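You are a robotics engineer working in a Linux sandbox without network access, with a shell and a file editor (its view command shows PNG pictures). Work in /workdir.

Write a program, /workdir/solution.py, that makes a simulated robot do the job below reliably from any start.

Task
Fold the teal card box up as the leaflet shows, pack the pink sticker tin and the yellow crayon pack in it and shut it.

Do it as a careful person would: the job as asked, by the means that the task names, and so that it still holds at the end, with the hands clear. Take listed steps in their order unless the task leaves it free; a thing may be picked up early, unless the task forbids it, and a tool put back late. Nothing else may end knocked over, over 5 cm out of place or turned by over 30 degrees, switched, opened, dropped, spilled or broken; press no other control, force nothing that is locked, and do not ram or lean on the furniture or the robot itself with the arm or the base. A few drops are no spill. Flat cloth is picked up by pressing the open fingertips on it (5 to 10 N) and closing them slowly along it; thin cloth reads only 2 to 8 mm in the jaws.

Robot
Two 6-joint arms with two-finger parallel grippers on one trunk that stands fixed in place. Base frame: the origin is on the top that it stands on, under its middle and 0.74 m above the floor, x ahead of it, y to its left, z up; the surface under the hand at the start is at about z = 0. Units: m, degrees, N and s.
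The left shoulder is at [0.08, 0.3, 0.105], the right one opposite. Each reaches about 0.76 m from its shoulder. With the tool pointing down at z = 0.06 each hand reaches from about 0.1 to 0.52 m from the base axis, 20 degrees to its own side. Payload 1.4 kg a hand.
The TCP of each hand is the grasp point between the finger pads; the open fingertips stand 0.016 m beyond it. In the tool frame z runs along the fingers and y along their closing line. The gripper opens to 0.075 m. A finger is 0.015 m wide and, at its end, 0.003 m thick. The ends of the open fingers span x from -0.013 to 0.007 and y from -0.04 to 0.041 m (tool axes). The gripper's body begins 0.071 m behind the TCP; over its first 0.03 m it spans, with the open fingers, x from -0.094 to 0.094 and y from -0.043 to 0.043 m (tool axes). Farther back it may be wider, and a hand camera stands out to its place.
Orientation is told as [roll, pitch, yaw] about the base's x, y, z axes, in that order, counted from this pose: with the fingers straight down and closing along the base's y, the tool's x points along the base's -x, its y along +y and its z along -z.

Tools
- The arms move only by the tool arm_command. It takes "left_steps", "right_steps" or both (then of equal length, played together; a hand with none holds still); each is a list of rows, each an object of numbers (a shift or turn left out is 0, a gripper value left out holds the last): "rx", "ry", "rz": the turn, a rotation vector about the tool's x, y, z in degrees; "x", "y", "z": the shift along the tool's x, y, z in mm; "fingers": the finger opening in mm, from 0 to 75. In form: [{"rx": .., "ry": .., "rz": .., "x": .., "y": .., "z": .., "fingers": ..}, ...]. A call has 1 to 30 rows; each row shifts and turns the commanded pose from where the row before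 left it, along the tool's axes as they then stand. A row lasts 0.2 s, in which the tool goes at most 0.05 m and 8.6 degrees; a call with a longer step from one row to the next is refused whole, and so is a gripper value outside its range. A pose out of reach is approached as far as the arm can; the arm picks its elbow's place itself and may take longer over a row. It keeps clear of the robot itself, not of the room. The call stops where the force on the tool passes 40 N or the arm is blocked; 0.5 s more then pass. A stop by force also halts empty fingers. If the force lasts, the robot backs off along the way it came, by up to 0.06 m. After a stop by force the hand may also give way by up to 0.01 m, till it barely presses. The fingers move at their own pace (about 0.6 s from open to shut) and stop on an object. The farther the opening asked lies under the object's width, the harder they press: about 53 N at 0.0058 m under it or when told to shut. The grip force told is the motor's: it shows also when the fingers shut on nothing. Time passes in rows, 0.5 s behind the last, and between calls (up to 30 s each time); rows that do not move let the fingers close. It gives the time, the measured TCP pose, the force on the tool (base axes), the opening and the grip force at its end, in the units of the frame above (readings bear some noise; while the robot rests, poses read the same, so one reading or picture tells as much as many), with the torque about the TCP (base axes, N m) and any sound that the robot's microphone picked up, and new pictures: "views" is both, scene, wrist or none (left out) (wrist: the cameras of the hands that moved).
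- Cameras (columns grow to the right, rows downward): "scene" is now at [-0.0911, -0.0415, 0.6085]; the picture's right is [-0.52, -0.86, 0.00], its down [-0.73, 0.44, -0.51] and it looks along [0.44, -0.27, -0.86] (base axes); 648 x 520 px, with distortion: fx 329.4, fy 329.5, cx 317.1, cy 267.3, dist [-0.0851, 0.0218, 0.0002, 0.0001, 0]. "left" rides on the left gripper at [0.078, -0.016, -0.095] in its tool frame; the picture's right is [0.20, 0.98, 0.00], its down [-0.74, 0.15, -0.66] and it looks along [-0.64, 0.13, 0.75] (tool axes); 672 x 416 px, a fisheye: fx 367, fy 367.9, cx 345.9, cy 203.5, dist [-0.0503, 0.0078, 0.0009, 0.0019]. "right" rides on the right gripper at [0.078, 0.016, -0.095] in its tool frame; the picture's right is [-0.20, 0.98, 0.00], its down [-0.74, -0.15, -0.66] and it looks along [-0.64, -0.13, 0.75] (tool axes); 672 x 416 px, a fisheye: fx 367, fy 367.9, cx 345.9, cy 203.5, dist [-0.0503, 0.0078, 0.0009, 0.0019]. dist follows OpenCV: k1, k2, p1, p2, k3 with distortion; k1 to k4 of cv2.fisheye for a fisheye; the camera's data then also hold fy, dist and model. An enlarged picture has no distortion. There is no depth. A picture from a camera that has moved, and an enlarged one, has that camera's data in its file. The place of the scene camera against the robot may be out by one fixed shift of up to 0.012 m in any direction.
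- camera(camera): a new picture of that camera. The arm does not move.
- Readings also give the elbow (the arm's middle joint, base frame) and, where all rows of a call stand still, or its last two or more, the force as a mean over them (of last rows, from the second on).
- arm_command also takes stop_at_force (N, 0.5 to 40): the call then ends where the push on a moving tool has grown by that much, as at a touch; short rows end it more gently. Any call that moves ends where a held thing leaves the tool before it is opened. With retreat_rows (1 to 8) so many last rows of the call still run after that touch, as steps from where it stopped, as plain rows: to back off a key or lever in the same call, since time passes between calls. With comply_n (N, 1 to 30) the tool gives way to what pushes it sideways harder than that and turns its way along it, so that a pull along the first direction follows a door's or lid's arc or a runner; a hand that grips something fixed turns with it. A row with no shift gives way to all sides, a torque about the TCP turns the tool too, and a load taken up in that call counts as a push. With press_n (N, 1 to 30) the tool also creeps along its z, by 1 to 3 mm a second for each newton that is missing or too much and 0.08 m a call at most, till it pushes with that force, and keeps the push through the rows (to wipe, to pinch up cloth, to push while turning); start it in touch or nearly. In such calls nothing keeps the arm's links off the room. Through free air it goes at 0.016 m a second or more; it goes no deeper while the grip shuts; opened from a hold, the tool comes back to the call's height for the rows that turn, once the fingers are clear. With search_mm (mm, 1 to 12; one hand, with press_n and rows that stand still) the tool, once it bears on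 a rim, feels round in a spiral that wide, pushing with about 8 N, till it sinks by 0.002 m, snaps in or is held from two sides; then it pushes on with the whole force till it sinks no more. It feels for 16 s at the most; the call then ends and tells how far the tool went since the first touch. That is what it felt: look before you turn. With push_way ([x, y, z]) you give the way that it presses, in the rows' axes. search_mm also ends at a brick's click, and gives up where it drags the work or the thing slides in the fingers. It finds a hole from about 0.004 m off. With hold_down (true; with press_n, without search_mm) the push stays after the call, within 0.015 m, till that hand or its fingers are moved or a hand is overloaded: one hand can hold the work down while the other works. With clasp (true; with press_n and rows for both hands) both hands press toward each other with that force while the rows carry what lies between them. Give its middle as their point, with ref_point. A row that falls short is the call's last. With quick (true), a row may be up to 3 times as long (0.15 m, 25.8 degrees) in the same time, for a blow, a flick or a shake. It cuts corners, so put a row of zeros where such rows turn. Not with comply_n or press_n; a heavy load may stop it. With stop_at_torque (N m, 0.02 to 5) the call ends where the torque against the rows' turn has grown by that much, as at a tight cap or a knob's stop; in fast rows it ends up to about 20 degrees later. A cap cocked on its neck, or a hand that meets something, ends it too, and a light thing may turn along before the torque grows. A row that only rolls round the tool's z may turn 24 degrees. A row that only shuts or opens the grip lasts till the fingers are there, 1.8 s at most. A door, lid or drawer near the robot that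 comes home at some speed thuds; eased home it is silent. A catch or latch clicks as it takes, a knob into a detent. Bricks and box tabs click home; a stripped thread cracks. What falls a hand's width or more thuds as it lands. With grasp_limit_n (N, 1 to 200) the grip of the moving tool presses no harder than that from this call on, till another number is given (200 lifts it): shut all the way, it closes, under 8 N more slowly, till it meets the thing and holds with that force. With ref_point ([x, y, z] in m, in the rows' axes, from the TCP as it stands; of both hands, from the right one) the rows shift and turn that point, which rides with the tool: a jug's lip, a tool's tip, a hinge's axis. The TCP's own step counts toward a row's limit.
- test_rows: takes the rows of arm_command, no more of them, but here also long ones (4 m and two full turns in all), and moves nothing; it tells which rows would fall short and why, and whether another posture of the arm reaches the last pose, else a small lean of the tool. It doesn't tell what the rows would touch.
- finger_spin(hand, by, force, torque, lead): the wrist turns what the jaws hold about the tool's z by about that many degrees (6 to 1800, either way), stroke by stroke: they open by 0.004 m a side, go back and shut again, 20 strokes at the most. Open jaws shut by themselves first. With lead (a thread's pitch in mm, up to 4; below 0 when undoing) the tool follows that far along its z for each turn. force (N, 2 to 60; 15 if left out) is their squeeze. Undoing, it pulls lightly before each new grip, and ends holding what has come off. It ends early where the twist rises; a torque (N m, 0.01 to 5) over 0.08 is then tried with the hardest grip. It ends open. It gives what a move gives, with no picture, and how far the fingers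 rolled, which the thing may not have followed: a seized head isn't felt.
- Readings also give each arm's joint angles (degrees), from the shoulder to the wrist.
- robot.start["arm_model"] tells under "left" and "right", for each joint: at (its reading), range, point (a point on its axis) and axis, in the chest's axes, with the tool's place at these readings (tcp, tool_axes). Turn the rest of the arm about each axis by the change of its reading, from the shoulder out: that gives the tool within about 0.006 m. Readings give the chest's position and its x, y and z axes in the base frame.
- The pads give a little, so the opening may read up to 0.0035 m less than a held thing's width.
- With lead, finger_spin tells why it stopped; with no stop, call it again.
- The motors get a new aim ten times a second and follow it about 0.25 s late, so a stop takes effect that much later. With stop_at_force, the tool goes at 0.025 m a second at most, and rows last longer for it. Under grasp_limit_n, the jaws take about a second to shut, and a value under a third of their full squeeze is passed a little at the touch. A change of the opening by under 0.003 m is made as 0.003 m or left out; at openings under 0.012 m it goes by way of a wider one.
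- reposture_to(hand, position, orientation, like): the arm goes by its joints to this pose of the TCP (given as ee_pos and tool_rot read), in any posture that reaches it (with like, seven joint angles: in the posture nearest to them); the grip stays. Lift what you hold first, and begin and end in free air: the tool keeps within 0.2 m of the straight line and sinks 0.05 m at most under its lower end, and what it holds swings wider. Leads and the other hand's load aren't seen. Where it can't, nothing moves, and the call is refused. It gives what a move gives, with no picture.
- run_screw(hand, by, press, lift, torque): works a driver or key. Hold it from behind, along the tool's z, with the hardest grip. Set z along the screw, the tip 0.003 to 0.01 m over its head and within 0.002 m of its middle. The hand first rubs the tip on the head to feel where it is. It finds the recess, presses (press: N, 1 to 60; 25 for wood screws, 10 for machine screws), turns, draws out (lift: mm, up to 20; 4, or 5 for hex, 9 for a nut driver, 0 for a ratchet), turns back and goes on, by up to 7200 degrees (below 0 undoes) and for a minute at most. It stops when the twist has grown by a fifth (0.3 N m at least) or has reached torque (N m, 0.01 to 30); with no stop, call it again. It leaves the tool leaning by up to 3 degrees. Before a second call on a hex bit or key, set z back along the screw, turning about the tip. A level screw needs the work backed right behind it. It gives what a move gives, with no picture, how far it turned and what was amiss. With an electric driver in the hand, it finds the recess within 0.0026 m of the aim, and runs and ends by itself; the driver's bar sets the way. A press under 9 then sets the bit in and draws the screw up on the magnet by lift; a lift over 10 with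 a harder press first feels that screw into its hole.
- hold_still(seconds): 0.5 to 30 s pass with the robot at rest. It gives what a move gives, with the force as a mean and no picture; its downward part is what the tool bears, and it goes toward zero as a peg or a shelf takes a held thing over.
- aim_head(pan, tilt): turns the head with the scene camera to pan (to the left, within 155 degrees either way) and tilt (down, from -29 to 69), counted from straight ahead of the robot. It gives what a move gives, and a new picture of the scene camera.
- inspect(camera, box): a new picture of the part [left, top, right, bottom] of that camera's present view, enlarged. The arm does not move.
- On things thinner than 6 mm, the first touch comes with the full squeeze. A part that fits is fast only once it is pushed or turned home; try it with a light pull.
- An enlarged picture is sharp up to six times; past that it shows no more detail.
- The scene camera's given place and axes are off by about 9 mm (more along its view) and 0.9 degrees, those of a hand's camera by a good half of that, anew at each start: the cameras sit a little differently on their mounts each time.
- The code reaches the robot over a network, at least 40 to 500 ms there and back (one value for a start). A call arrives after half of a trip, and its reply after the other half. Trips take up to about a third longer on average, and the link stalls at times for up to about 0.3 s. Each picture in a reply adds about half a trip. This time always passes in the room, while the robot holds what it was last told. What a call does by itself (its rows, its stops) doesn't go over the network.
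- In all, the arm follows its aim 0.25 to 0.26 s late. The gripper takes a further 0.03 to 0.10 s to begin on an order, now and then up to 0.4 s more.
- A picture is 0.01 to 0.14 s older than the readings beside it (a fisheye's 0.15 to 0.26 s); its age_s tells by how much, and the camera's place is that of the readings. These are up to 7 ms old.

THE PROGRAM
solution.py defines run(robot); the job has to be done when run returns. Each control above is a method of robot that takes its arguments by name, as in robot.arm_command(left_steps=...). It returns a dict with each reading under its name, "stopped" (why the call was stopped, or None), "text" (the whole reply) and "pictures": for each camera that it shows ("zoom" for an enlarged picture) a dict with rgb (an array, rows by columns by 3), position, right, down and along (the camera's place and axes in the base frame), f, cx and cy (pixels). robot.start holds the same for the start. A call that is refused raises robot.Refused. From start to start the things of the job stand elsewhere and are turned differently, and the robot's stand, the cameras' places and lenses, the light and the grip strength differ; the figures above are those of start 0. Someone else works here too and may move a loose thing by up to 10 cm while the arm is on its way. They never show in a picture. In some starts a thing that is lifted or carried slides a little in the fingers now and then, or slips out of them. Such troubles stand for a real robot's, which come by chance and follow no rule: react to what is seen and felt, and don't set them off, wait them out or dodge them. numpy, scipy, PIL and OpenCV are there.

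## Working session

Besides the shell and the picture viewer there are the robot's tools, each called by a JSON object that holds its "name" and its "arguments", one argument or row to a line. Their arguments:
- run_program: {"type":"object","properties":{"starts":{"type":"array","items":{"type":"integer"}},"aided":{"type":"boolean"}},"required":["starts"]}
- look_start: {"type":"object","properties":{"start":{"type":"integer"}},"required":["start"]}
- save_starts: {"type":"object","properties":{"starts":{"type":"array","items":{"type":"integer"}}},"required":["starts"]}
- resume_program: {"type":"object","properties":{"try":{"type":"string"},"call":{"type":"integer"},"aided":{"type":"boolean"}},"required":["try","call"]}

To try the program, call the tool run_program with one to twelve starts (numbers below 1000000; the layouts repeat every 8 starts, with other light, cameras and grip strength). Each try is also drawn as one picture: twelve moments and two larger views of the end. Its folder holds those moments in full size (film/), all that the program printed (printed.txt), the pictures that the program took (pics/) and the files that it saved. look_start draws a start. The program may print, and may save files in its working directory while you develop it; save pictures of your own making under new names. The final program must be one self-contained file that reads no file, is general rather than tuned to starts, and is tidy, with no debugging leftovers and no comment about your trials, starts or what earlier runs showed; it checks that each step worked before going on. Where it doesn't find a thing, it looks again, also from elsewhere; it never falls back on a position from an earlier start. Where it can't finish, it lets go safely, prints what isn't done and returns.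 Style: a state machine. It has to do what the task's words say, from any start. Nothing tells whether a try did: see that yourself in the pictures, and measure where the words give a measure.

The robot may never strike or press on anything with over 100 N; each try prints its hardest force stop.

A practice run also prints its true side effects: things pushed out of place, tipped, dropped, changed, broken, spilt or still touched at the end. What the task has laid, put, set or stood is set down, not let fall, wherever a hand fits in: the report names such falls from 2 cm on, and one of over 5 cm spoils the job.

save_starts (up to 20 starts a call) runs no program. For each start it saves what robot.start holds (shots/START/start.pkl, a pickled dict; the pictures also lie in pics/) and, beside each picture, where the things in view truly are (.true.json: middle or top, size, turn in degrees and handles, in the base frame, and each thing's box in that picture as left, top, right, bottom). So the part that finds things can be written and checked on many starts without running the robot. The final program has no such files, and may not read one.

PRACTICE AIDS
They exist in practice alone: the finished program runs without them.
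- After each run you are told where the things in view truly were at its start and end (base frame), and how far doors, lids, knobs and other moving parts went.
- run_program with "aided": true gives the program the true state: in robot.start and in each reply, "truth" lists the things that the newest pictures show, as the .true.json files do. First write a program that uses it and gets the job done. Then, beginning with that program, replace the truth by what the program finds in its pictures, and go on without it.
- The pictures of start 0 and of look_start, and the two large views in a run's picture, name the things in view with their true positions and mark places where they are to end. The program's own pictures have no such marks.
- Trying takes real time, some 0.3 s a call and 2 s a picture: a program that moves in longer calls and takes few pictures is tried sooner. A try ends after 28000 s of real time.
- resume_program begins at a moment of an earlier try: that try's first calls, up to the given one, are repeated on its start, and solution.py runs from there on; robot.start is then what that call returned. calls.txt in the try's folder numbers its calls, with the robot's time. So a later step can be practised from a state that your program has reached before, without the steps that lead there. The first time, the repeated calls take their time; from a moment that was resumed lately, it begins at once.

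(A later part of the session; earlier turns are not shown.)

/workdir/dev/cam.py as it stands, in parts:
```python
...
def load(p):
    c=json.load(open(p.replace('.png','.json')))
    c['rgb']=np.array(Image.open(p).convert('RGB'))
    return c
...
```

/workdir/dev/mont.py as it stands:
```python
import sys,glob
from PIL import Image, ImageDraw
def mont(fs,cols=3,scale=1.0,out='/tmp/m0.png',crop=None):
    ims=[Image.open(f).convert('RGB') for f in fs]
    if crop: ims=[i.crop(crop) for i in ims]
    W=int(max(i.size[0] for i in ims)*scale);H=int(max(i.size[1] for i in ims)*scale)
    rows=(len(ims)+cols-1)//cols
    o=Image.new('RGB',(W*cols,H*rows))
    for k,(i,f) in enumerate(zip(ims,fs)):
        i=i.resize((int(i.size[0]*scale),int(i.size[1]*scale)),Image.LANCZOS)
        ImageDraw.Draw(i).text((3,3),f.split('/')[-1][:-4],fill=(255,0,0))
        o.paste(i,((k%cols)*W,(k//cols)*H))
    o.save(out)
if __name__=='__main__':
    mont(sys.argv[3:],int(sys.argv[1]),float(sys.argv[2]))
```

```bash
cd /workdir; cat src/c_sight.py
```

```text
# ---------------------------------------------------------------- pictures

TEAL_LEVEL, BLUR, FACING = 0.15, 0.8, 9.0


def disc(size):
    return cv2.getStructuringElement(cv2.MORPH_ELLIPSE, (size, size))


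class View:
    """A picture and its camera, whose pose has the picture's right, its down and the line of sight as axes."""

    def __init__(self, picture):
        self.pose = shift(*np.array(picture["position"]) * 1000)
        self.pose[:3, :3] = Rotation.from_matrix(np.c_[picture["right"], picture["down"], picture["along"]]).as_matrix()
        self.focal = np.array([picture["f"], picture.get("fy", picture["f"])])
        self.centre = np.array([picture["cx"], picture["cy"]])
        self.lens, self.fisheye = picture.get("dist", np.zeros(5)), picture.get("model") == "fisheye"
        self.colours = cv2.GaussianBlur(picture["rgb"].astype(np.float32), (0, 0), 0.8)
        self.size = np.array(self.colours.shape[1::-1])
        red, cool = self.colours[..., 0], self.colours[..., 1:].min(-1)
        self.teal = (cool - red) / (cool + red + 12)
        self.light = self.colours.mean(-1)
        bright = np.percentile(self.light, 85)
        dark = (self.light < 0.42 * bright) & (self.teal < TEAL_LEVEL)
        self.dark = cv2.morphologyEx(dark.astype(np.uint8), cv2.MORPH_OPEN, disc(7)) > 0
        self.blind, self.leaflet = self.dark.copy(), np.zeros_like(self.dark)

    def hide(self, centres, radii):
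        """Disregard what lies behind these balls."""
        mask = self.blind.astype(np.uint8)
        for centre, radius in zip(centres, radii):
            way = centre - self.pose[:3, 3]
            if unit(way) @ self.pose[:3, 2] > 0.2 and np.linalg.norm(way) > 1.3 * radius:
                aside = unit(cross(way, self.pose[:3, 0]))
                turns = np.linspace(0, 2 * np.pi, 12)[:, None]
                ring = centre + radius * (aside * np.cos(turns) + cross(unit(way), aside) * np.sin(turns))
                cv2.fillPoly(mask, [self.pixels(ring).astype(np.int32)], 1)
        self.blind = mask > 0

    def covered(self, points):
        """The mask of the hull of those points that lie before the camera."""
        points, mask = points[unit(points - self.pose[:3, 3]) @ self.pose[:3, 2] > 0.2], np.zeros(self.blind.shape, np.uint8)
        return (cv2.fillPoly(mask, [cv2.convexHull(self.pixels(points).astype(np.int32))], 1) if len(points) else mask) > 0

    def evidence(self, mask, unknown=False):
        """A function of points: 1 where the mask holds, -1 where it doesn't, 0 where that can't be seen."""
        layer = cv2.GaussianBlur(np.where(mask, 1, np.where(self.blind, 0, -1)).astype(np.float32) * ~np.asarray(unknown), (0, 0), 1.5)
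        return lambda points: self.sample(layer, self.pixels(points))

    def pixels(self, points, pose=None):
        x, y, z = np.moveaxis(carry(inverse(self.pose if pose is None else pose), points), -1, 0)
        radius, k = np.hypot(x, y) + 1e-9, self.lens
        angle = np.minimum(np.arctan2(radius, z), 1.4 if self.fisheye else 1.15)
        r = angle if self.fisheye else np.tan(angle)
        r = r * np.polyval([k[3], k[2], k[1], k[0], 1] if self.fisheye else [k[4], k[1], k[0], 1], r * r)
        return np.stack([x, y], -1) * (r / radius)[..., None] * self.focal + self.centre

    def rays(self, pixels):
        """Directions in the base frame."""
        flat = (np.asarray(pixels, float) - self.centre) / self.focal
        angles = np.linspace(0, 1.4 if self.fisheye else 1.15, 500)
        table = self.pixels(np.c_[np.sin(angles), 0 * angles, np.cos(angles)], np.eye(4))[:, 0]
        angle = np.interp(np.linalg.norm(flat, axis=-1), (table - self.centre[0]) / self.focal[0], angles)[..., None]
        return np.concatenate([unit(flat) * np.sin(angle), np.cos(angle)], -1) @ self.pose[:3, :3].T

    def on_level(self, pixels, height=0.0):
        rays = self.rays(pixels)
        return self.pose[:3, 3] + rays * ((height - self.pose[2, 3]) / np.minimum(rays[..., 2:], -1e-3))

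    def shows(self, pixels, margin=2):
        return ((pixels >= margin) & (pixels <= self.size - 1 - margin)).all(-1)

    def sample(self, layer, pixels, outside=False):
        column, row = np.moveaxis(np.clip(np.rint(pixels), 0, self.size - 1).astype(int), -1, 0)
        return np.where(self.shows(pixels), layer[row, column], outside)

    def border(self, score, level):
        """Points where the score falls through the level, and the directions in which it does; none beside the robot."""
        slope = np.stack([cv2.Sobel(cv2.GaussianBlur(score, (0, 0), 1.0), cv2.CV_32F, *order) for order in ((1, 0), (0, 1))], -1)
        points = []
        for step in (1, 0), (0, 1):
            here, there = score[:-1, :-1] - level, score[step[1]:, step[0]:][:self.size[1] - 1, :self.size[0] - 1] - level
            row, column = np.nonzero((here * there < 0) & (np.abs(slope[:-1, :-1, step[1]]) >= np.abs(slope[:-1, :-1, step[0]])))
            points.append(np.c_[column, row] + np.outer(here[row, column] / (here - there)[row, column], step))
        points = np.vstack(points)
        column, row = np.rint(points).astype(int).T
        outward = -unit(slope[row, column])
        kept = ~self.beside_dark(points, outward)
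        return points[kept], outward[kept]

    def beside_dark(self, pixels, outward):
        return self.sample(self.dark, pixels + 3 * outward, True) & self.sample(self.dark, pixels + 12 * outward, True)

    def card_border(self):
        points, outward = self.border(self.teal, TEAL_LEVEL)
        points = points + BLUR * outward
        return points, cKDTree(np.c_[points, FACING * outward])

    def nearest(self, pixels, outward):
        """For each point of a foreseen rim, the nearest point of the card's border that faces the same way, and how far off."""
        points, tree = self.card_border
        if not len(points):
            return pixels, np.full(len(pixels), 99.0)
        found = points[tree.query(np.c_[pixels, FACING * outward])[1]]
        distance = np.linalg.norm(found - pixels, axis=-1)
        return found, distance


# ---------------------------------------------------------------- the box in a picture

def along_outline(outline, spacing):
    """Points along an outline and the outward normals there."""
    points, normals = [], []
    for a, b in zip(outline, np.roll(outline, -1, 0)):
        count, normal = int(np.linalg.norm(b - a) / spacing), unit(np.array([b[1] - a[1], a[0] - b[0]]))
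        points += [a + (b - a) * (i + 0.5) / count for i in range(count)]
        normals += [normal * np.sign(cv2.contourArea(outline.astype(np.float32), True))] * count
    return np.array(points), np.array(normals)


def half_planes(outline):
    hull = ConvexHull(outline).equations
    return np.vstack([hull, np.tile(hull[0], (8 - len(hull), 1))])


NAMES = list(PANELS)
RIMS = [along_outline(OUTLINE[name], 4.5) for name in NAMES]
RIM_PANEL = np.repeat(np.arange(len(NAMES)), [len(points) for points, _ in RIMS])
RIM_POINT, RIM_NORMAL = (np.vstack(part) for part in zip(*RIMS))
SLOTS = [(way * x, -74.6, CARD) for x in range(34, 68, 4) for way in (1, -1)]
HALF_PLANES = np.array([half_planes(OUTLINE[name]) for name in NAMES])


def panel_frames(box):
    return np.array(list(box.frames().values()))


def on_panels(frames, panels, local):
    return np.einsum("nij,nj->ni", frames[panels, :3, :3], local) + frames[panels, :3, 3]


def first_hit(frames, eye, points, own):
    """How far behind each point its line of sight first meets a panel other than its own."""
    local_eye = np.einsum("pji,pj->pi", frames[:, :3, :3], eye - frames[:, :3, 3])
    way = (points - eye) @ frames[:, :3, :3]
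    part = (np.sign(local_eye[:, 2:]) * CARD / 2 - local_eye[:, 2:]) / (way[..., 2] + 1e-9)
    met = local_eye[:, None, :2] + part[..., None] * way[..., :2]
    inside = ((met @ HALF_PLANES[..., :2].swapaxes(1, 2) + HALF_PLANES[:, None, :, 2]).max(-1) < 0) & (part > 0)
    inside[own, np.arange(len(points))] = False
    return (np.where(inside, part, np.inf).min(0) - 1) * np.linalg.norm(points - eye, axis=-1)


def is_cut():
    """Which rim points lie on a cut edge, not on a crease."""
    frames = panel_frames(Box(np.eye(4)))
    beyond = on_panels(frames, RIM_PANEL, np.c_[RIM_POINT + 1.6 * RIM_NORMAL, np.zeros(len(RIM_POINT))])
    return np.isinf(first_hit(frames, 1e5 * UP, beyond, RIM_PANEL))


RIM_IS_CUT = is_cut()


class Rim:
    """The points of the box's rim at which this view should pass from teal to something else.

    A cut edge shows the card's pale core, so it gives two such lines where there is card behind it.
    """

    def __init__(self, view, box, pose=None, among=NAMES):
        pose = view.pose if pose is None else pose
        frames, eye = panel_frames(box), pose[:3, 3]
        chosen = np.isin(RIM_PANEL, [NAMES.index(name) for name in among])
        panels, normals = RIM_PANEL[chosen], RIM_NORMAL[chosen]
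        face = np.sign(dot(eye - frames[:, :3, 3], frames[:, :3, 2]))[panels]
        local = np.c_[RIM_POINT[chosen], face * CARD / 2]
        points = on_panels(frames, panels, local)
        out = on_panels(frames, panels, local + np.c_[normals, 0 * face]) - points
        sight, grain = unit(eye - points), np.linalg.norm(eye - points, axis=-1) / view.focal[0]
        along = cross(out, frames[panels, :3, 2])
        across = unit(cross(sight, along))
        across *= np.sign(dot(across, out))[:, None]
        core = np.maximum(-CARD * face * dot(across, frames[panels, :3, 2]), 0)
        deeper, inside, beyond = (first_hit(frames, eye, points + across * aside[:, None], panels)
                                  for aside in (-6 * grain, -2 * grain, core + 2.5 * grain))
        core_shows = RIM_IS_CUT[chosen] & (core > 1.6 * grain) & (beyond > 2.5) & (inside > -1.5)
        near = (core_shows | np.isinf(beyond)) & (inside > -1.5) & ((dot(across, out) > 0.13) | (np.isfinite(inside) & np.isfinite(deeper)))
        far = core_shows & np.isfinite(beyond)
        pixels = view.pixels(points, pose)
        tangent = view.pixels(points + along, pose) - pixels
        outward = unit(tangent[:, ::-1] * [1, -1])
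        outward *= np.sign(dot(outward, view.pixels(points + across, pose) - pixels))[:, None]
        long_enough = np.linalg.norm(tangent, axis=-1) * grain > 0.25
        near, far = near & long_enough, far & long_enough
        panels, local, outward = np.r_[panels[near], panels[far]], np.r_[local[near], local[far] * [1, 1, -1]], np.r_[outward[near], -outward[far]]
        pixels = view.pixels(on_panels(frames, panels, local), pose)
        slots = view.pixels(carry(box.place, SLOTS), pose)
        on_slot = np.linalg.norm(pixels[:, None] - slots, axis=-1).min(1) * grain.mean() < 5
        on_drawing = view.sample(view.leaflet, pixels) & (view.sample(view.teal, pixels + 4 * outward) > TEAL_LEVEL)
        kept = view.shows(pixels, 5) & ~(view.sample(view.blind, pixels - 4 * outward) | view.beside_dark(pixels, outward) | on_slot | on_drawing)
        self.panels, self.local, self.pixels, self.outward = panels[kept], local[kept], pixels[kept], outward[kept]
        self.found, self.distance = view.nearest(self.pixels, self.outward)

    def share(self, names=NAMES, within=2.5):
        """How many of these panels' points are in view, and which share of them is borne out."""
        mine = np.isin(self.panels, [NAMES.index(name) for name in names])
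        return mine.sum(), (self.distance[mine] < within).sum() / max(mine.sum(), 1)


def least_squares(errors, values, spreads, rounds=3):
    """Values that make errors(values) small, with the given spreads about zero; and their covariance."""
    prior = np.diag(1 / np.asarray(spreads, float) ** 2)
    for _ in range(rounds):
        now = errors(values)
        slopes = np.stack([errors(values + 0.01 * step) - now for step in np.eye(len(values))], 1) / 0.01
        weighted = slopes.T / (1 + (now / 1.5) ** 2)
        covariance = np.linalg.inv(weighted @ slopes + prior)
        values = values - covariance @ (weighted @ now + prior @ values)
    return values, covariance


def align(view, model, spreads, reaches, among=NAMES):
    """Fit the values of model(values) -> (box, camera pose) to the picture, looking ever less far for each rim point."""
    values = np.zeros(len(spreads))
    for reach in reaches:
        rim = Rim(view, *model(values), among)
        near = rim.distance < reach

        def errors(trial):
            box, pose = model(trial)
            pixels = view.pixels(on_panels(panel_frames(box), rim.panels[near], rim.local[near]), pose)
            return dot(pixels - rim.found[near], rim.outward[near]) / max(0.25 * reach, 1.0)

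        values, covariance = least_squares(errors, values, spreads, 2)
    return values, covariance, Rim(view, *model(values))


# ---------------------------------------------------------------- finding things

def best_place(evidence, points, weights, middle, reach, step):
    """The place within reach of middle (x, y, yaw) at which the weighted points agree best with the evidence,
    and that agreement, from -1 to 1."""
    middle, reach, step = (np.array(values, float) for values in (middle, reach, step))
    for _ in range(4):
        xs, ys, yaws = (m + s * np.arange(-(r // s), r // s + 1) for m, r, s in zip(middle, reach, step))
        grid = np.array([(x, y, 0) for x in xs for y in ys])
        scores = np.array([evidence(carry(spin("z", yaw), points) + grid[:, None]) @ weights for yaw in yaws])
        turn, spot = np.unravel_index(scores.argmax(), scores.shape)
        middle, reach, step = np.r_[grid[spot, :2], yaws[turn]], np.minimum(reach, 1.3 * step), step / 2.5
    return planar(*middle), scores.max() / np.abs(weights).sum()


NEAR, FAR = (24, 16, 11, 8, 6, 4, 3), (60, 45, 30, 20, 14, 10, 7, 5, 4, 3)


class Fit:
    """The box and the camera's pose, fitted to a picture. Each spread tells how far a value may stray; 0 holds it."""

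    def __init__(self, view, box, place=0, camera=(0, 0), folds=None, reaches=NEAR):
        folds = folds or {}
        spreads = np.r_[place, place, 0.4 * place, np.repeat(camera, 3), list(folds.values())]

        def model(free):
            values = np.zeros(len(spreads))
            values[spreads > 0] = free
            angles = {name: box.folds[name] + change for name, change in zip(folds, values[9:])}
            return box.changed(box.place @ planar(*values[:3]), angles), view.pose @ twist(values[3:9])

        free, covariance, self.rim = align(view, model, spreads[spreads > 0], reaches)
        self.box, self.pose = model(free)
        self.doubts = dict(zip(folds, np.sqrt(np.diag(covariance))[len(free) - len(folds):]))
        self.count, self.share = self.rim.share()

    def merit(self):
        return self.count * (self.share - 0.4)


def place_box(view, box, reach, step=(15, 15, 6)):
    """The box at the place near its own where most of its card falls on teal."""
    inset = np.vstack([on_panels(panel_frames(box.changed(HOME)), RIM_PANEL, np.c_[RIM_POINT - depth * RIM_NORMAL, 0 * RIM_PANEL])
                       [RIM_IS_CUT][start::8] for start, depth in ((0, 5), (4, 22))])
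    evidence = view.evidence(cv2.morphologyEx((view.teal > 0.2).astype(np.uint8), cv2.MORPH_CLOSE, disc(5)) > 0)
    return box.changed(best_place(evidence, inset, np.ones(len(inset)), unplanar(box.place), reach, step)[0])


def find_blank(view):
    """The flat blank, wherever it lies, and the camera's pose that goes with it."""
    return max((Fit(view, place_box(view, Box(planar(220, 0, yaw)), (150, 330, 24)), 30, (1.0, 12)) for yaw in range(0, 360, 45)),
               key=Fit.merit)


def family(name):
    """A panel and those that hang on it."""
    return [name] + [member for child in NAMES if PANELS[child][0] == name for member in family(child)]


def bent(name, angle):
    """Creases' angles that turn a panel so far; the narrow wall top takes its part of the inner wall's turn."""
    if name != "inner wall":
        return {name: angle}
    top = np.interp(angle, [0, 30, 107, 180], [0, 3, 35, 90])
    return {"wall top": top, name: angle - top}


def scan_fold(view, box, name, inertia):
    """The box with this crease at the angle that the picture bears out best; inertia: the cost of a degree's change."""
    def merit(trial):
        rim = Rim(view, trial, among=family(name))
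        mine = rim.panels == NAMES.index(name)
        fitting = np.clip(1.6 - rim.distance / 3, 0, 1) - 0.45
        unforeseen = abs(sum(trial.folds.values()) - sum(box.folds.values()))
        return fitting[mine].sum() + np.maximum(fitting[~mine], 0).sum() * 0.7 - inertia * unforeseen

    angles = np.arange(-66 if name.endswith("ear") else -6, 184 if name == "inner wall" else 122, 2.5)
    return max([box] + [box.changed(folds=bent(name, angle)) for angle in angles], key=merit)


CREASES = [name for name in NAMES if name != "base"]


def raised(box):
    return [name for name in CREASES if abs(box.folds[name]) > 4]


def follow(view, box, moved, loose, place=0, camera=(0, 0), reaches=NEAR):
    """Fit the box to a picture; the moved creases are sought anew, and so are the loose ones that don't agree with it."""
    fit = Fit(view, box, place, camera, reaches=reaches)
    given, doubted = view.pose, set(moved)
    for _ in range(2):
        box, view.pose = fit.box, fit.pose
        for name in loose:
            count, share = Rim(view, box, among=[name]).share(within=3.5)
            if name != "wall top" and (name in moved or count > 5 and share < 0.6):
                box = scan_fold(view, box, name, 0.03 if name in doubted else 0.07)
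                doubted |= set(bent(name, 0))
        moved, spreads = (), dict.fromkeys(raised(box), 2.0) | dict.fromkeys(doubted, 8.0)
        fit = Fit(view, box, place, camera, {name: spreads[name] for name in loose if name in spreads}, (7, 5, 4, 3))
    view.pose = given
    return fit


SHEET = shift(0, -96, 0) @ spin("x", -26)
SHEET_CORNERS = carry(SHEET, [(u, 0, w) for u in (-215, 215) for w in (0, 300)])
SHEET_RIM = carry(SHEET, [(u, 0, w) for u in range(-180, 181, 30) for w in (10, 130, 260)])
DRAWINGS = [(u, w) for u in (-147, -50, 48, 151) for w in (142, 230)] + [(u + aside, 52) for u in (-100, 101) for aside in (-22, 22)]
MARGINS = ([(u, w) for u in (-200, -98, 0, 100, 202) for w in (120, 185, 280)] + [(u, 52) for u in (-185, -25, 0, 35, 170)]
           + [(u, w) for u in (-147, -50, 48, 151) for w in (98, 187)])
LOW_DRAWINGS = ([(-151, 59), (-111, 91), (-48, 67), (-49, 45), (-86, 17), (-150, 43)], [(64, 16), (138, 16), (138, 84), (64, 84)])


def find_leaflet(view, box):
    """The leaflet's place, by its drawings, or None."""
    evidence = view.evidence(view.teal > table_tint(view, box) + 0.13, view.covered(np.vstack(list(box.corners().values()))))
    spots = [(u, w + up) for u, w in DRAWINGS for up in (-12, 12)] + MARGINS
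    weights = np.repeat([1.0, -0.7], [2 * len(DRAWINGS), len(MARGINS)])
    place, score = best_place(evidence, carry(SHEET, np.insert(spots, 1, 0, 1)), weights, (480, 0, -90), (200, 450, 60), (18, 18, 6))
    if score < 0.4:
        return None
    rim, outward = map(np.vstack, zip(*(along_outline(np.array(drawing, float), 8) for drawing in LOW_DRAWINGS)))
    spots, weights = np.vstack([spots, rim - 3 * outward, rim + 3 * outward]), np.r_[weights, np.repeat([0.5, -0.5], len(rim))]
    return best_place(evidence, carry(SHEET, np.insert(spots, 1, 0, 1)), weights, unplanar(place), (18, 18, 6), (3, 3, 1))[0]


def table_tint(view, box):
    """The teal score of the table top beside the box."""
    pixels = view.pixels(carry(box.place, [(u, v, 0) for u in (-165, 165) for v in range(-200, 340, 10)]))
    tints = view.sample(view.teal, pixels)[~view.sample(view.blind, pixels, True)]
    return np.percentile(tints, 35) if len(tints) else -0.08


TABLE = np.array([360.0, 645.0])


def find_table(views, box, leaflet):
    """The table's middle, with x pointing to the wall behind the leaflet; it is warmer in colour than walls and floor."""
    tint, span = table_tint(views[0], box), np.arange(-1600, 1600, 8)
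    cells = np.stack(np.meshgrid(span, span, [0], indexing="ij"), -1)[:, :, 0]
    seen = sum(view.evidence(np.abs(cv2.GaussianBlur(view.teal, (0, 0), 1.5) - tint) < 0.028,
                             view.blind | view.covered(carry(leaflet, SHEET_CORNERS)) | (view.teal > 0.1))(cells) for view in views)
    rim, outward = along_outline(np.array(mirrored([TABLE * [1, -1], TABLE])), 40)
    aside = np.array([-60, -20, 20, 60])
    spots = np.insert((rim + aside[:, None, None] * outward).reshape(-1, 2), 2, 0, 1)
    return best_place(lambda points: seen[tuple(np.moveaxis(np.searchsorted(span[:-1], points[..., :2] - 4), -1, 0))], spots,
                      np.repeat(-np.sign(aside), len(rim)), (300, 0, unplanar(leaflet)[2] + 90), (240, 540, 32), (30, 30, 4))[0]


ITEMS = {"pink sticker tin": np.array([85.0, 54.0, 17.0]), "yellow crayon pack": np.array([100.0, 50.0, 16.0])}


def find_item(view, name, floor=0.0):
    """The place of the item, by its colour and outline, and by how many mm the outline misses; None if it is not in view."""
    red, green, blue = np.moveaxis(view.colours / (view.colours.sum(-1, keepdims=True) + 30), -1, 0)
    own = (red + blue - 2 * green > 0.06) & (red > green) if name.startswith("pink") else (red + green - 2 * blue > 0.24) & (red > green - 0.02)
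    size, found = ITEMS[name], []
    top = along_outline(np.array(mirrored([(size[0] / 2, -size[1] / 2), size[:2] / 2])), 2)[0]
    body = np.vstack([np.c_[top, np.full(len(top), floor + z)] for z in (0, size[2])])
    ways = np.array([(np.cos(turn), np.sin(turn)) for turn in np.radians(np.arange(0, 360, 10))]).T
    own = cv2.morphologyEx(cv2.morphologyEx(own.astype(np.uint8), cv2.MORPH_CLOSE, disc(5)), cv2.MORPH_OPEN, disc(5))
    for blob in cv2.findContours(own, cv2.RETR_EXTERNAL, cv2.CHAIN_APPROX_NONE)[0]:
        outline = view.on_level(blob[:, 0], floor + size[2])
        (x, y), (length, width), yaw = cv2.minAreaRect(outline[:, :2].astype(np.float32))
        if not 0.3 < length * width / (size[0] * size[1]) < 2.2 or math.hypot(x, y) > 780 or x < -80:
            continue
        guess, extent = planar(x, y, yaw + 90 * (width > length)), (blob[:, 0] @ ways).max(0) + 0.5

        def errors(values):
            return (view.pixels(carry(guess @ planar(*values), body)) @ ways).max(0) - extent

        values = least_squares(errors, np.zeros(3), [20, 20, 15], 8)[0]
        grain = np.linalg.norm(outline[0] - view.pose[:3, 3]) / view.focal[0]
        found.append((guess @ planar(*values), np.sqrt(np.mean(errors(values) ** 2)) * grain))
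    return min(found, key=lambda fit: fit[1], default=None)


# ---------------------------------------------------------------- the eyes

FINGERTIPS = np.array([[5.0, -39.0, TIP], [5.0, 39.0, TIP]])


def find_fingertips(views, mount):
    """Pixels of the open fingers' tips: whatever passes behind them, they stay dark in all of the views."""
    light, tips = np.max([view.colours[..., 1] / np.percentile(view.light, 85) for view in views], 0), []
    for column, row in views[0].pixels(FINGERTIPS, mount).astype(int):
        patch = cv2.resize(light[row - 45:row + 60, column - 45:column + 45], None, fx=4, fy=4, interpolation=cv2.INTER_CUBIC)
        level = np.percentile(patch[-80:], 12) * 0.5 + np.percentile(patch[:80], 3) * 0.5
        _, labels, sizes, _ = cv2.connectedComponentsWithStats((patch < level).astype(np.uint8))
        rows, columns = np.nonzero(labels == 1 + sizes[1:, cv2.CC_STAT_AREA].argmax())
        tips.append((np.array([columns[rows < rows.min() + 12].mean(), rows.min()]) - 1.5) / 4 + [column - 45, row - 45])
    return np.array(tips)


class Eyes:
    """The three cameras, and what has been found out about their mounts and about the arms' readings."""

    def __init__(self, rig):
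        self.rig, self.whole, self.head_error, self.leaflet = rig, None, HOME, None
        self.mounts, self.offsets = {}, {hand: np.zeros(6) for hand in HANDS}

    def hide_arms(self, view, own=None):
        for arm in self.rig.arms.values():
            first = HAND_COUNT if arm is own else 0
            view.hide(balls(arm.hand, arm.joints()[None], arm.gap())[0, first:], BALL_RADII[first:] + 3)
        if self.leaflet is not None:
            view.leaflet = view.covered(carry(self.leaflet, SHEET_RIM))
        return view

    def from_head(self, picture):
        view = View(picture)
        view.pose = view.pose @ self.head_error
        return self.hide_arms(view)

    def scene(self, pan=None, tilt=62):
        """The head's whole view; with a pan, after turning it."""
        reply = self.rig.ask("camera", camera="scene") if pan is None else self.rig.ask("aim_head", pan=pan, tilt=tilt)
        self.whole = self.from_head(reply["pictures"]["scene"])
        return self.whole

    def close_up(self, points):
        """The head's view of these points, enlarged."""
        pixels = self.whole.pixels(points)
        low, high = np.clip(pixels.min(0) - 16, 0, self.whole.size - 60), np.clip(pixels.max(0) + 16, 60, self.whole.size)
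        return self.from_head(self.rig.ask("inspect", camera="scene", box=[int(v) for v in (*low, *high)])["pictures"]["zoom"])

    def wrist(self, arm):
        """The hand's view, once it has come to rest."""
        view = View(arm.stay(2, views="wrist")["pictures"][arm.hand])
        view.pose = arm.pose() @ self.mounts.setdefault(arm.hand, inverse(arm.reading()) @ view.pose)
        return self.hide_arms(view, arm)

    def set_mount(self, hand, views):
        """Find the hand's camera against its own open fingertips."""
        mount, tips = self.mounts[hand], find_fingertips(views, self.mounts[hand])

        def errors(values):
            return 2 * (views[0].pixels(FINGERTIPS, mount @ twist(values)) - tips).ravel()

        values = least_squares(errors, np.zeros(6), [0.4, 0.4, 0.4, 6, 6, 6], 8)[0]
        P("mount", hand, values[3:], errors(values))
        if np.abs(errors(values)).max() > 4 or np.abs(values).max() > 18:
            raise Hitch("the fingertips are not seen")
        self.mounts[hand] = mount @ twist(values)

    def solve(self, shots):
        """Find the joints' offsets from (hand, read joints, camera pose by the head's reckoning); gives the frame that
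        puts that reckoning right."""
        def errors(values):
            offsets = dict(zip(HANDS, values[3:].reshape(2, 6)))
            return np.concatenate([untwist(inverse(pose_at(hand, joints + offsets[hand])) @ planar(*values[:3]) @ pose
                                           @ inverse(self.mounts[hand])) / [0.6, 0.6, 0.6, 2, 2, 2] for hand, joints, pose in shots])

        values = np.zeros(15)
        for softness in 12, 4, 1:
            values = least_squares(lambda trial: errors(trial) / softness, values, [15, 15, 1.5] + [2.0] * 12)[0]
        self.offsets = dict(zip(HANDS, values[3:].reshape(2, 6)))
        self.forget()
        self.debug = ("solve", values, "rms", np.sqrt((errors(values).reshape(-1, 6) ** 2).mean(0)) * [0.6, 0.6, 0.6, 2, 2, 2])
        return planar(*values[:3])

    def forget(self):
        """Go back to the offsets that hold best everywhere."""
        for hand in HANDS:
            self.rig.offsets[hand][:] = self.offsets[hand]

    def register(self, arm, box, loose, needed):
        """Set the arm's offsets to those that hold just here, by how its camera sees the box; gives the box as seen."""
        view = self.wrist(arm)
        fit = Fit(view, box, camera=(0.8, 6), folds={name: 1.5 for name in raised(box) if name in loose}, reaches=FAR[1:])
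        if fit.count >= 30 and fit.share < 0.75:
            closer = follow(view, box, (), loose, camera=(0.8, 6), reaches=FAR[1:])
            P("   closer", fit.count, round(fit.share, 2), closer.count, round(closer.share, 2))
            fit = closer if closer.share > 0.85 and closer.merit() > fit.merit() + 15 else fit
        true = fit.pose @ inverse(self.mounts[arm.hand])
        error = true[:3, 3] - arm.pose()[:3, 3]
        if fit.count < 70 or fit.share < 0.8 or np.linalg.norm(error) > 8: P("   register", arm.hand, fit.count, round(fit.share, 2), error)
        if fit.count < 30 and not needed:
            return box
        if fit.count < 30 or fit.share < 0.62 or np.linalg.norm(error) > 22:
            raise Hitch("the box is not where it was seen")
        arm.offsets += joints_for(arm.hand, true) - arm.joints()
        return fit.box
```

```bash
cd /workdir; cat dev/v.py dev/py.sh dev/st.sh dev/o.sh dev/oo.sh; ls runs | tail -30; ls runs/062_start6; nproc; free -g
```

```text
import sys,os,pickle,time; sys.path.insert(0,'/workdir'); os.chdir('/tmp')
from solution import *
import solution
from PIL import Image
def snaps(run):
    out=[]
    for pics,r,T in pickle.load(open('/workdir/runs/%s/snaps.pkl'%run,'rb')):
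        for c,p in pics.items(): out.append((c,p,r,T))
    return out
def tbox(T):
    TRUTH.clear(); TRUTH.update(T); return true_box()
class FakeRig: pass
def reading(r,h):
    pose=shift(*np.array(r[h+'_ee_pos'])*1000); pose[:3,:3]=Rotation.from_euler('xyz',r[h+'_tool_rot'],degrees=True).as_matrix()@DOWN[:3,:3]; return pose
def draw(view,rim,name=None):
    im=view.colours.clip(0,255).astype(np.uint8).copy()
    for p in view.card_border[0]: im[int(round(p[1])),int(round(p[0]))]=(255,255,0)
    for p,d in zip(rim.pixels,rim.distance): cv2.circle(im,tuple(int(round(v)) for v in p),1,(0,255,0) if d<2.5 else (255,0,0),-1)
    if name: Image.fromarray(im).save(name)
    return im
def sheet(ims,cols,name='/tmp/m0.png',scale=1):
    h=max(i.shape[0] for i in ims); w=max(i.shape[1] for i in ims); S=np.zeros((h*((len(ims)+cols-1)//cols),w*cols,3),np.uint8)
    for k,i in enumerate(ims): S[k//cols*h:k//cols*h+i.shape[0],k%cols*w:k%cols*w+i.shape[1]]=i
    Image.fromarray(cv2.resize(S,None,fx=scale,fy=scale,interpolation=cv2.INTER_AREA)).save(name)
def plot(x,y,w=200,h=150):
    im=np.full((h,w,3),255,np.uint8); cv2.rectangle(im,(0,0),(w-1,h-1),(0,0,0)); x0,x1=min(x),max(x); m=np.median(y); y0,y1=m-2.5,m+2.5
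    X=lambda a:int(10+(a-x0)/(x1-x0+1e-9)*(w-20)); Y=lambda b:int(h-10-(b-y0)/(y1-y0)*(h-20))
    cv2.line(im,(X(0),0),(X(0),h),(200,200,200))
    for a,b in zip(x,y): cv2.circle(im,(X(a),Y(b)),2,(200,0,0),-1)
    cv2.putText(im,'x %.1f..%.1f y %.1f+-2.5'%(x0,x1,m),(3,12),0,.38,(0,0,200)); return im
def fake(run,n):
    """Bench with the state n of a run, and a rig that replays readings"""
    class R:
        class Refused(Exception): pass
    S=snaps(run); R.start=S[0][2]; rig=Rig(R); b=Bench(rig)
    d=pickle.load(open('/workdir/runs/%s/state_%d.pkl'%(run,n),'rb')); e=b.eyes; e.head_error,e.mounts,e.offsets=d['head'],d['mounts'],d['offsets']; e.forget()
    b.box=Box(*d['box']); b.leaflet,b.table,b.items=d['leaflet'],d['table'] if 'table' in d else planar(310,-60,1),d['items']; e.leaflet=b.leaflet
    return b,S
def view_of(b,snap):
    c,p,r,T=snap; b.rig.reply=r; e=b.eyes
    if c in HANDS:
        v=View(p); arm=b.rig.arms[c]; v.pose=arm.pose()@e.mounts[c]; return e.hide_arms(v,arm)
    return e.from_head(p)
#!/bin/bash
PYTHONPATH=$PYTHONPATH:/workdir/dev python3 "$@"
#!/bin/bash
# st.sh RUN N : embed that run's state_N.pkl
cd /workdir; echo "STATE='$(base64 -w0 runs/$1/state_$2.pkl)'" >> solution.py
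#!/bin/bash
cd /workdir; d=$(ls -d runs/* | tail -1); echo $d; cat $d/out.txt; tail -15 $d/printed.txt
#!/bin/bash
# oo.sh RUNNUM [width] [extra regex to drop] : short logs of a batch
cd /workdir; for d in runs/$1_start*; do echo "== $d"; grep -v -E "^   (${3:-hold|gripped|back|round|pinch|roll|over|error|landed|hooked}|  \.)|^(mount|solve|leaflet|pink|yellow)|^    |^  File|^Traceback" $d/out.txt | sed -E 's/array|np.float64//g; s/ at \[/ [/; s/\| STATE/S/; s/ err \[[^]]*\]//; s/ +/ /g; s/\[ /[/g; s/\. / /g; s/\.\]/]/g; s/ call [0-9]+//; s/stopped in row/row/; s/the force on the tool passed its limit at//; s/\(the readings.*//' | cut -c1-${2:-150}; done
050_start6
051_start6
052_start6
053_start6
054_start6
055_start6
056_start6
057_start0
057_start1
057_start3
057_start7
058_start0
059_start2
059_start5
059_start7
060_start0
060_start1
060_start2
060_start3
060_start4
060_start5
060_start6
060_start7
061_start5
062_start6
063_start0
063_start3
063_start5
063_start6
064_start6
calls.txt
film
film.png
out.txt
pics
printed.txt
snaps.pkl
solution.py
state_354.pkl
state_368.pkl
state_388.pkl
state_408.pkl
state_427.pkl
state_436.pkl
state_449.pkl
state_462.pkl
state_475.pkl
state_494.pkl
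state_513.pkl
state_532.pkl
state_551.pkl
state_570.pkl
state_589.pkl
state_601.pkl
state_614.pkl
state_633.pkl
2
               total        used        free      shared  buff/cache   available
Mem:               3           0           3           0           0           3
Swap:              0           0           0
```

```bash
cd /workdir; ls runs/062_start6/pics | tail -8; ls runs/062_start6/film; tail -12 runs/062_start6/out.txt | cut -c1-220; python3 - <<'E'
import pickle
d=pickle.load(open('runs/062_start6/state_633.pkl','rb')); print(d['box'], d['items'], d.get('loose'))
E
python3 dev/mont.py 2 1 $(ls runs/062_start6/pics/*.png | tail -1) $(ls runs/062_start6/film/*.png | tail -1); cat start0/pics/000_scene.json | head -50
```

```text
674_zoom.json
674_zoom.png
677_right.json
677_right.png
680_left.json
680_left.png
693_zoom.json
693_zoom.png
00_0s.png
01_40s.png
02_102s.png
03_154s.png
04_216s.png
05_354s.png
06_495s.png
07_753s.png
08_839s.png
09_982s.png
10_1215s.png
11_1399s.png
-- LiftEdge lid flap 18.8 left (-30, 0, 1) [] call 601
   pinch l tip [-30.   21.6  -1.6] lag [ 0.  -3.6  0. ] F [ 2.   0.9 20.2] gap 56.8 box 262 7 -21 0 
   roll l tip [-30.9  21.5  17.3] lag [-0.9  1.4 -2.9] F [-1.3 -1.1  7.2] gap 44.5 box 261 6 -21 0 lf=40
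   look 421 0.96 at [260.   4. -21.] err [-7.9  4.6  1.3]  | lf=15 | STATE 614
-- FoldOver lid flap 14.3 left (0, -30, 0, 1) [array([-45., 175.,   3.])] call 614
   hold r tip [-45.6 174.    1.7] lag [-0.6 -1.1  0. ] F [-0.3 -4.8 17.9] gap 0.0 box 260 4 -21 0 
   register left 87 0.84 [ 4.3 -2.2  1.6]
   error 1.8
   hooked l tip [-0.8 26.  11.9] lag [-0.8  4.8 -3.3] F [2.2 4.5 0.1] gap 35.7 box 260 4 -21 0 
   over l tip [  0.5 -50.   20.5] lag [ 0.5  2.9 -1. ] F [0.2 0.3 3.9] gap 35.7 box 260 4 -21 0 lf=156
   press l tip [  0.5 -52.4  11.3] lag [ 0.5  0.4 -0.1] F [1.3 2.1 9.9] gap 35.4 box 260 4 -21 0 lf=172
   look 421 0.96 at [260.   5. -21.] err [-7.9  4.   1.4]  | lf=93 | STATE 633
(array([[  0.93909645,   0.34365368,   0.        , 252.05627939],
       [ -0.34365368,   0.93909645,   0.        ,   9.01267849],
       [  0.        ,   0.        ,   1.        ,   0.        ],
       [  0.        ,   0.        ,   0.        ,   1.        ]]), {'base': 0.0, 'right side': 90, 'left side': 90, 'right front ear': 90, 'right back ear': np.float64(78.20892533812284), 'left front ear': 90, 'left back ear': np.float64(81.81059232787605), 'front wall': 90, 'wall top': 90, 'inner wall': 90, 'back wall': 0.0, 'lid': 0.0, 'right lid wing': np.float64(86.98693478100276), 'left lid wing': np.float64(92.79021596591916), 'lid flap': np.float64(93.83087632052813)}) {'pink sticker tin': array([[  -0.58106358,   -0.81385817,    0.        ,  177.75957072],
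       [   0.81385817,   -0.58106358,    0.        , -409.71630079],
       [   0.        ,    0.        ,    1.        ,    0.        ],
       [   0.        ,    0.        ,    0.        ,    1.        ]]), 'yellow crayon pack': array([[   0.84471876,   -0.53521045,    0.        ,  330.64296368],
       [   0.53521045,    0.84471876,    0.        , -398.69368194],
       [   0.        ,    0.        ,    1.        ,    0.        ],
       [   0.        ,    0.        ,    0.        ,    1.        ]])} None
{"position": [-0.0911, -0.0415, 0.6085], "right": [-0.5162, -0.8565, 0.0], "down": [-0.7343, 0.4425, -0.5147], "along": [0.4409, -0.2657, -0.8573], "f": 329.4, "cx": 317.1, "cy": 267.3, "fy": 329.5, "dist": [-0.0851, 0.0218, 0.0002, 0.0001, 0], "model": "radial", "age_s": 0.022}
```

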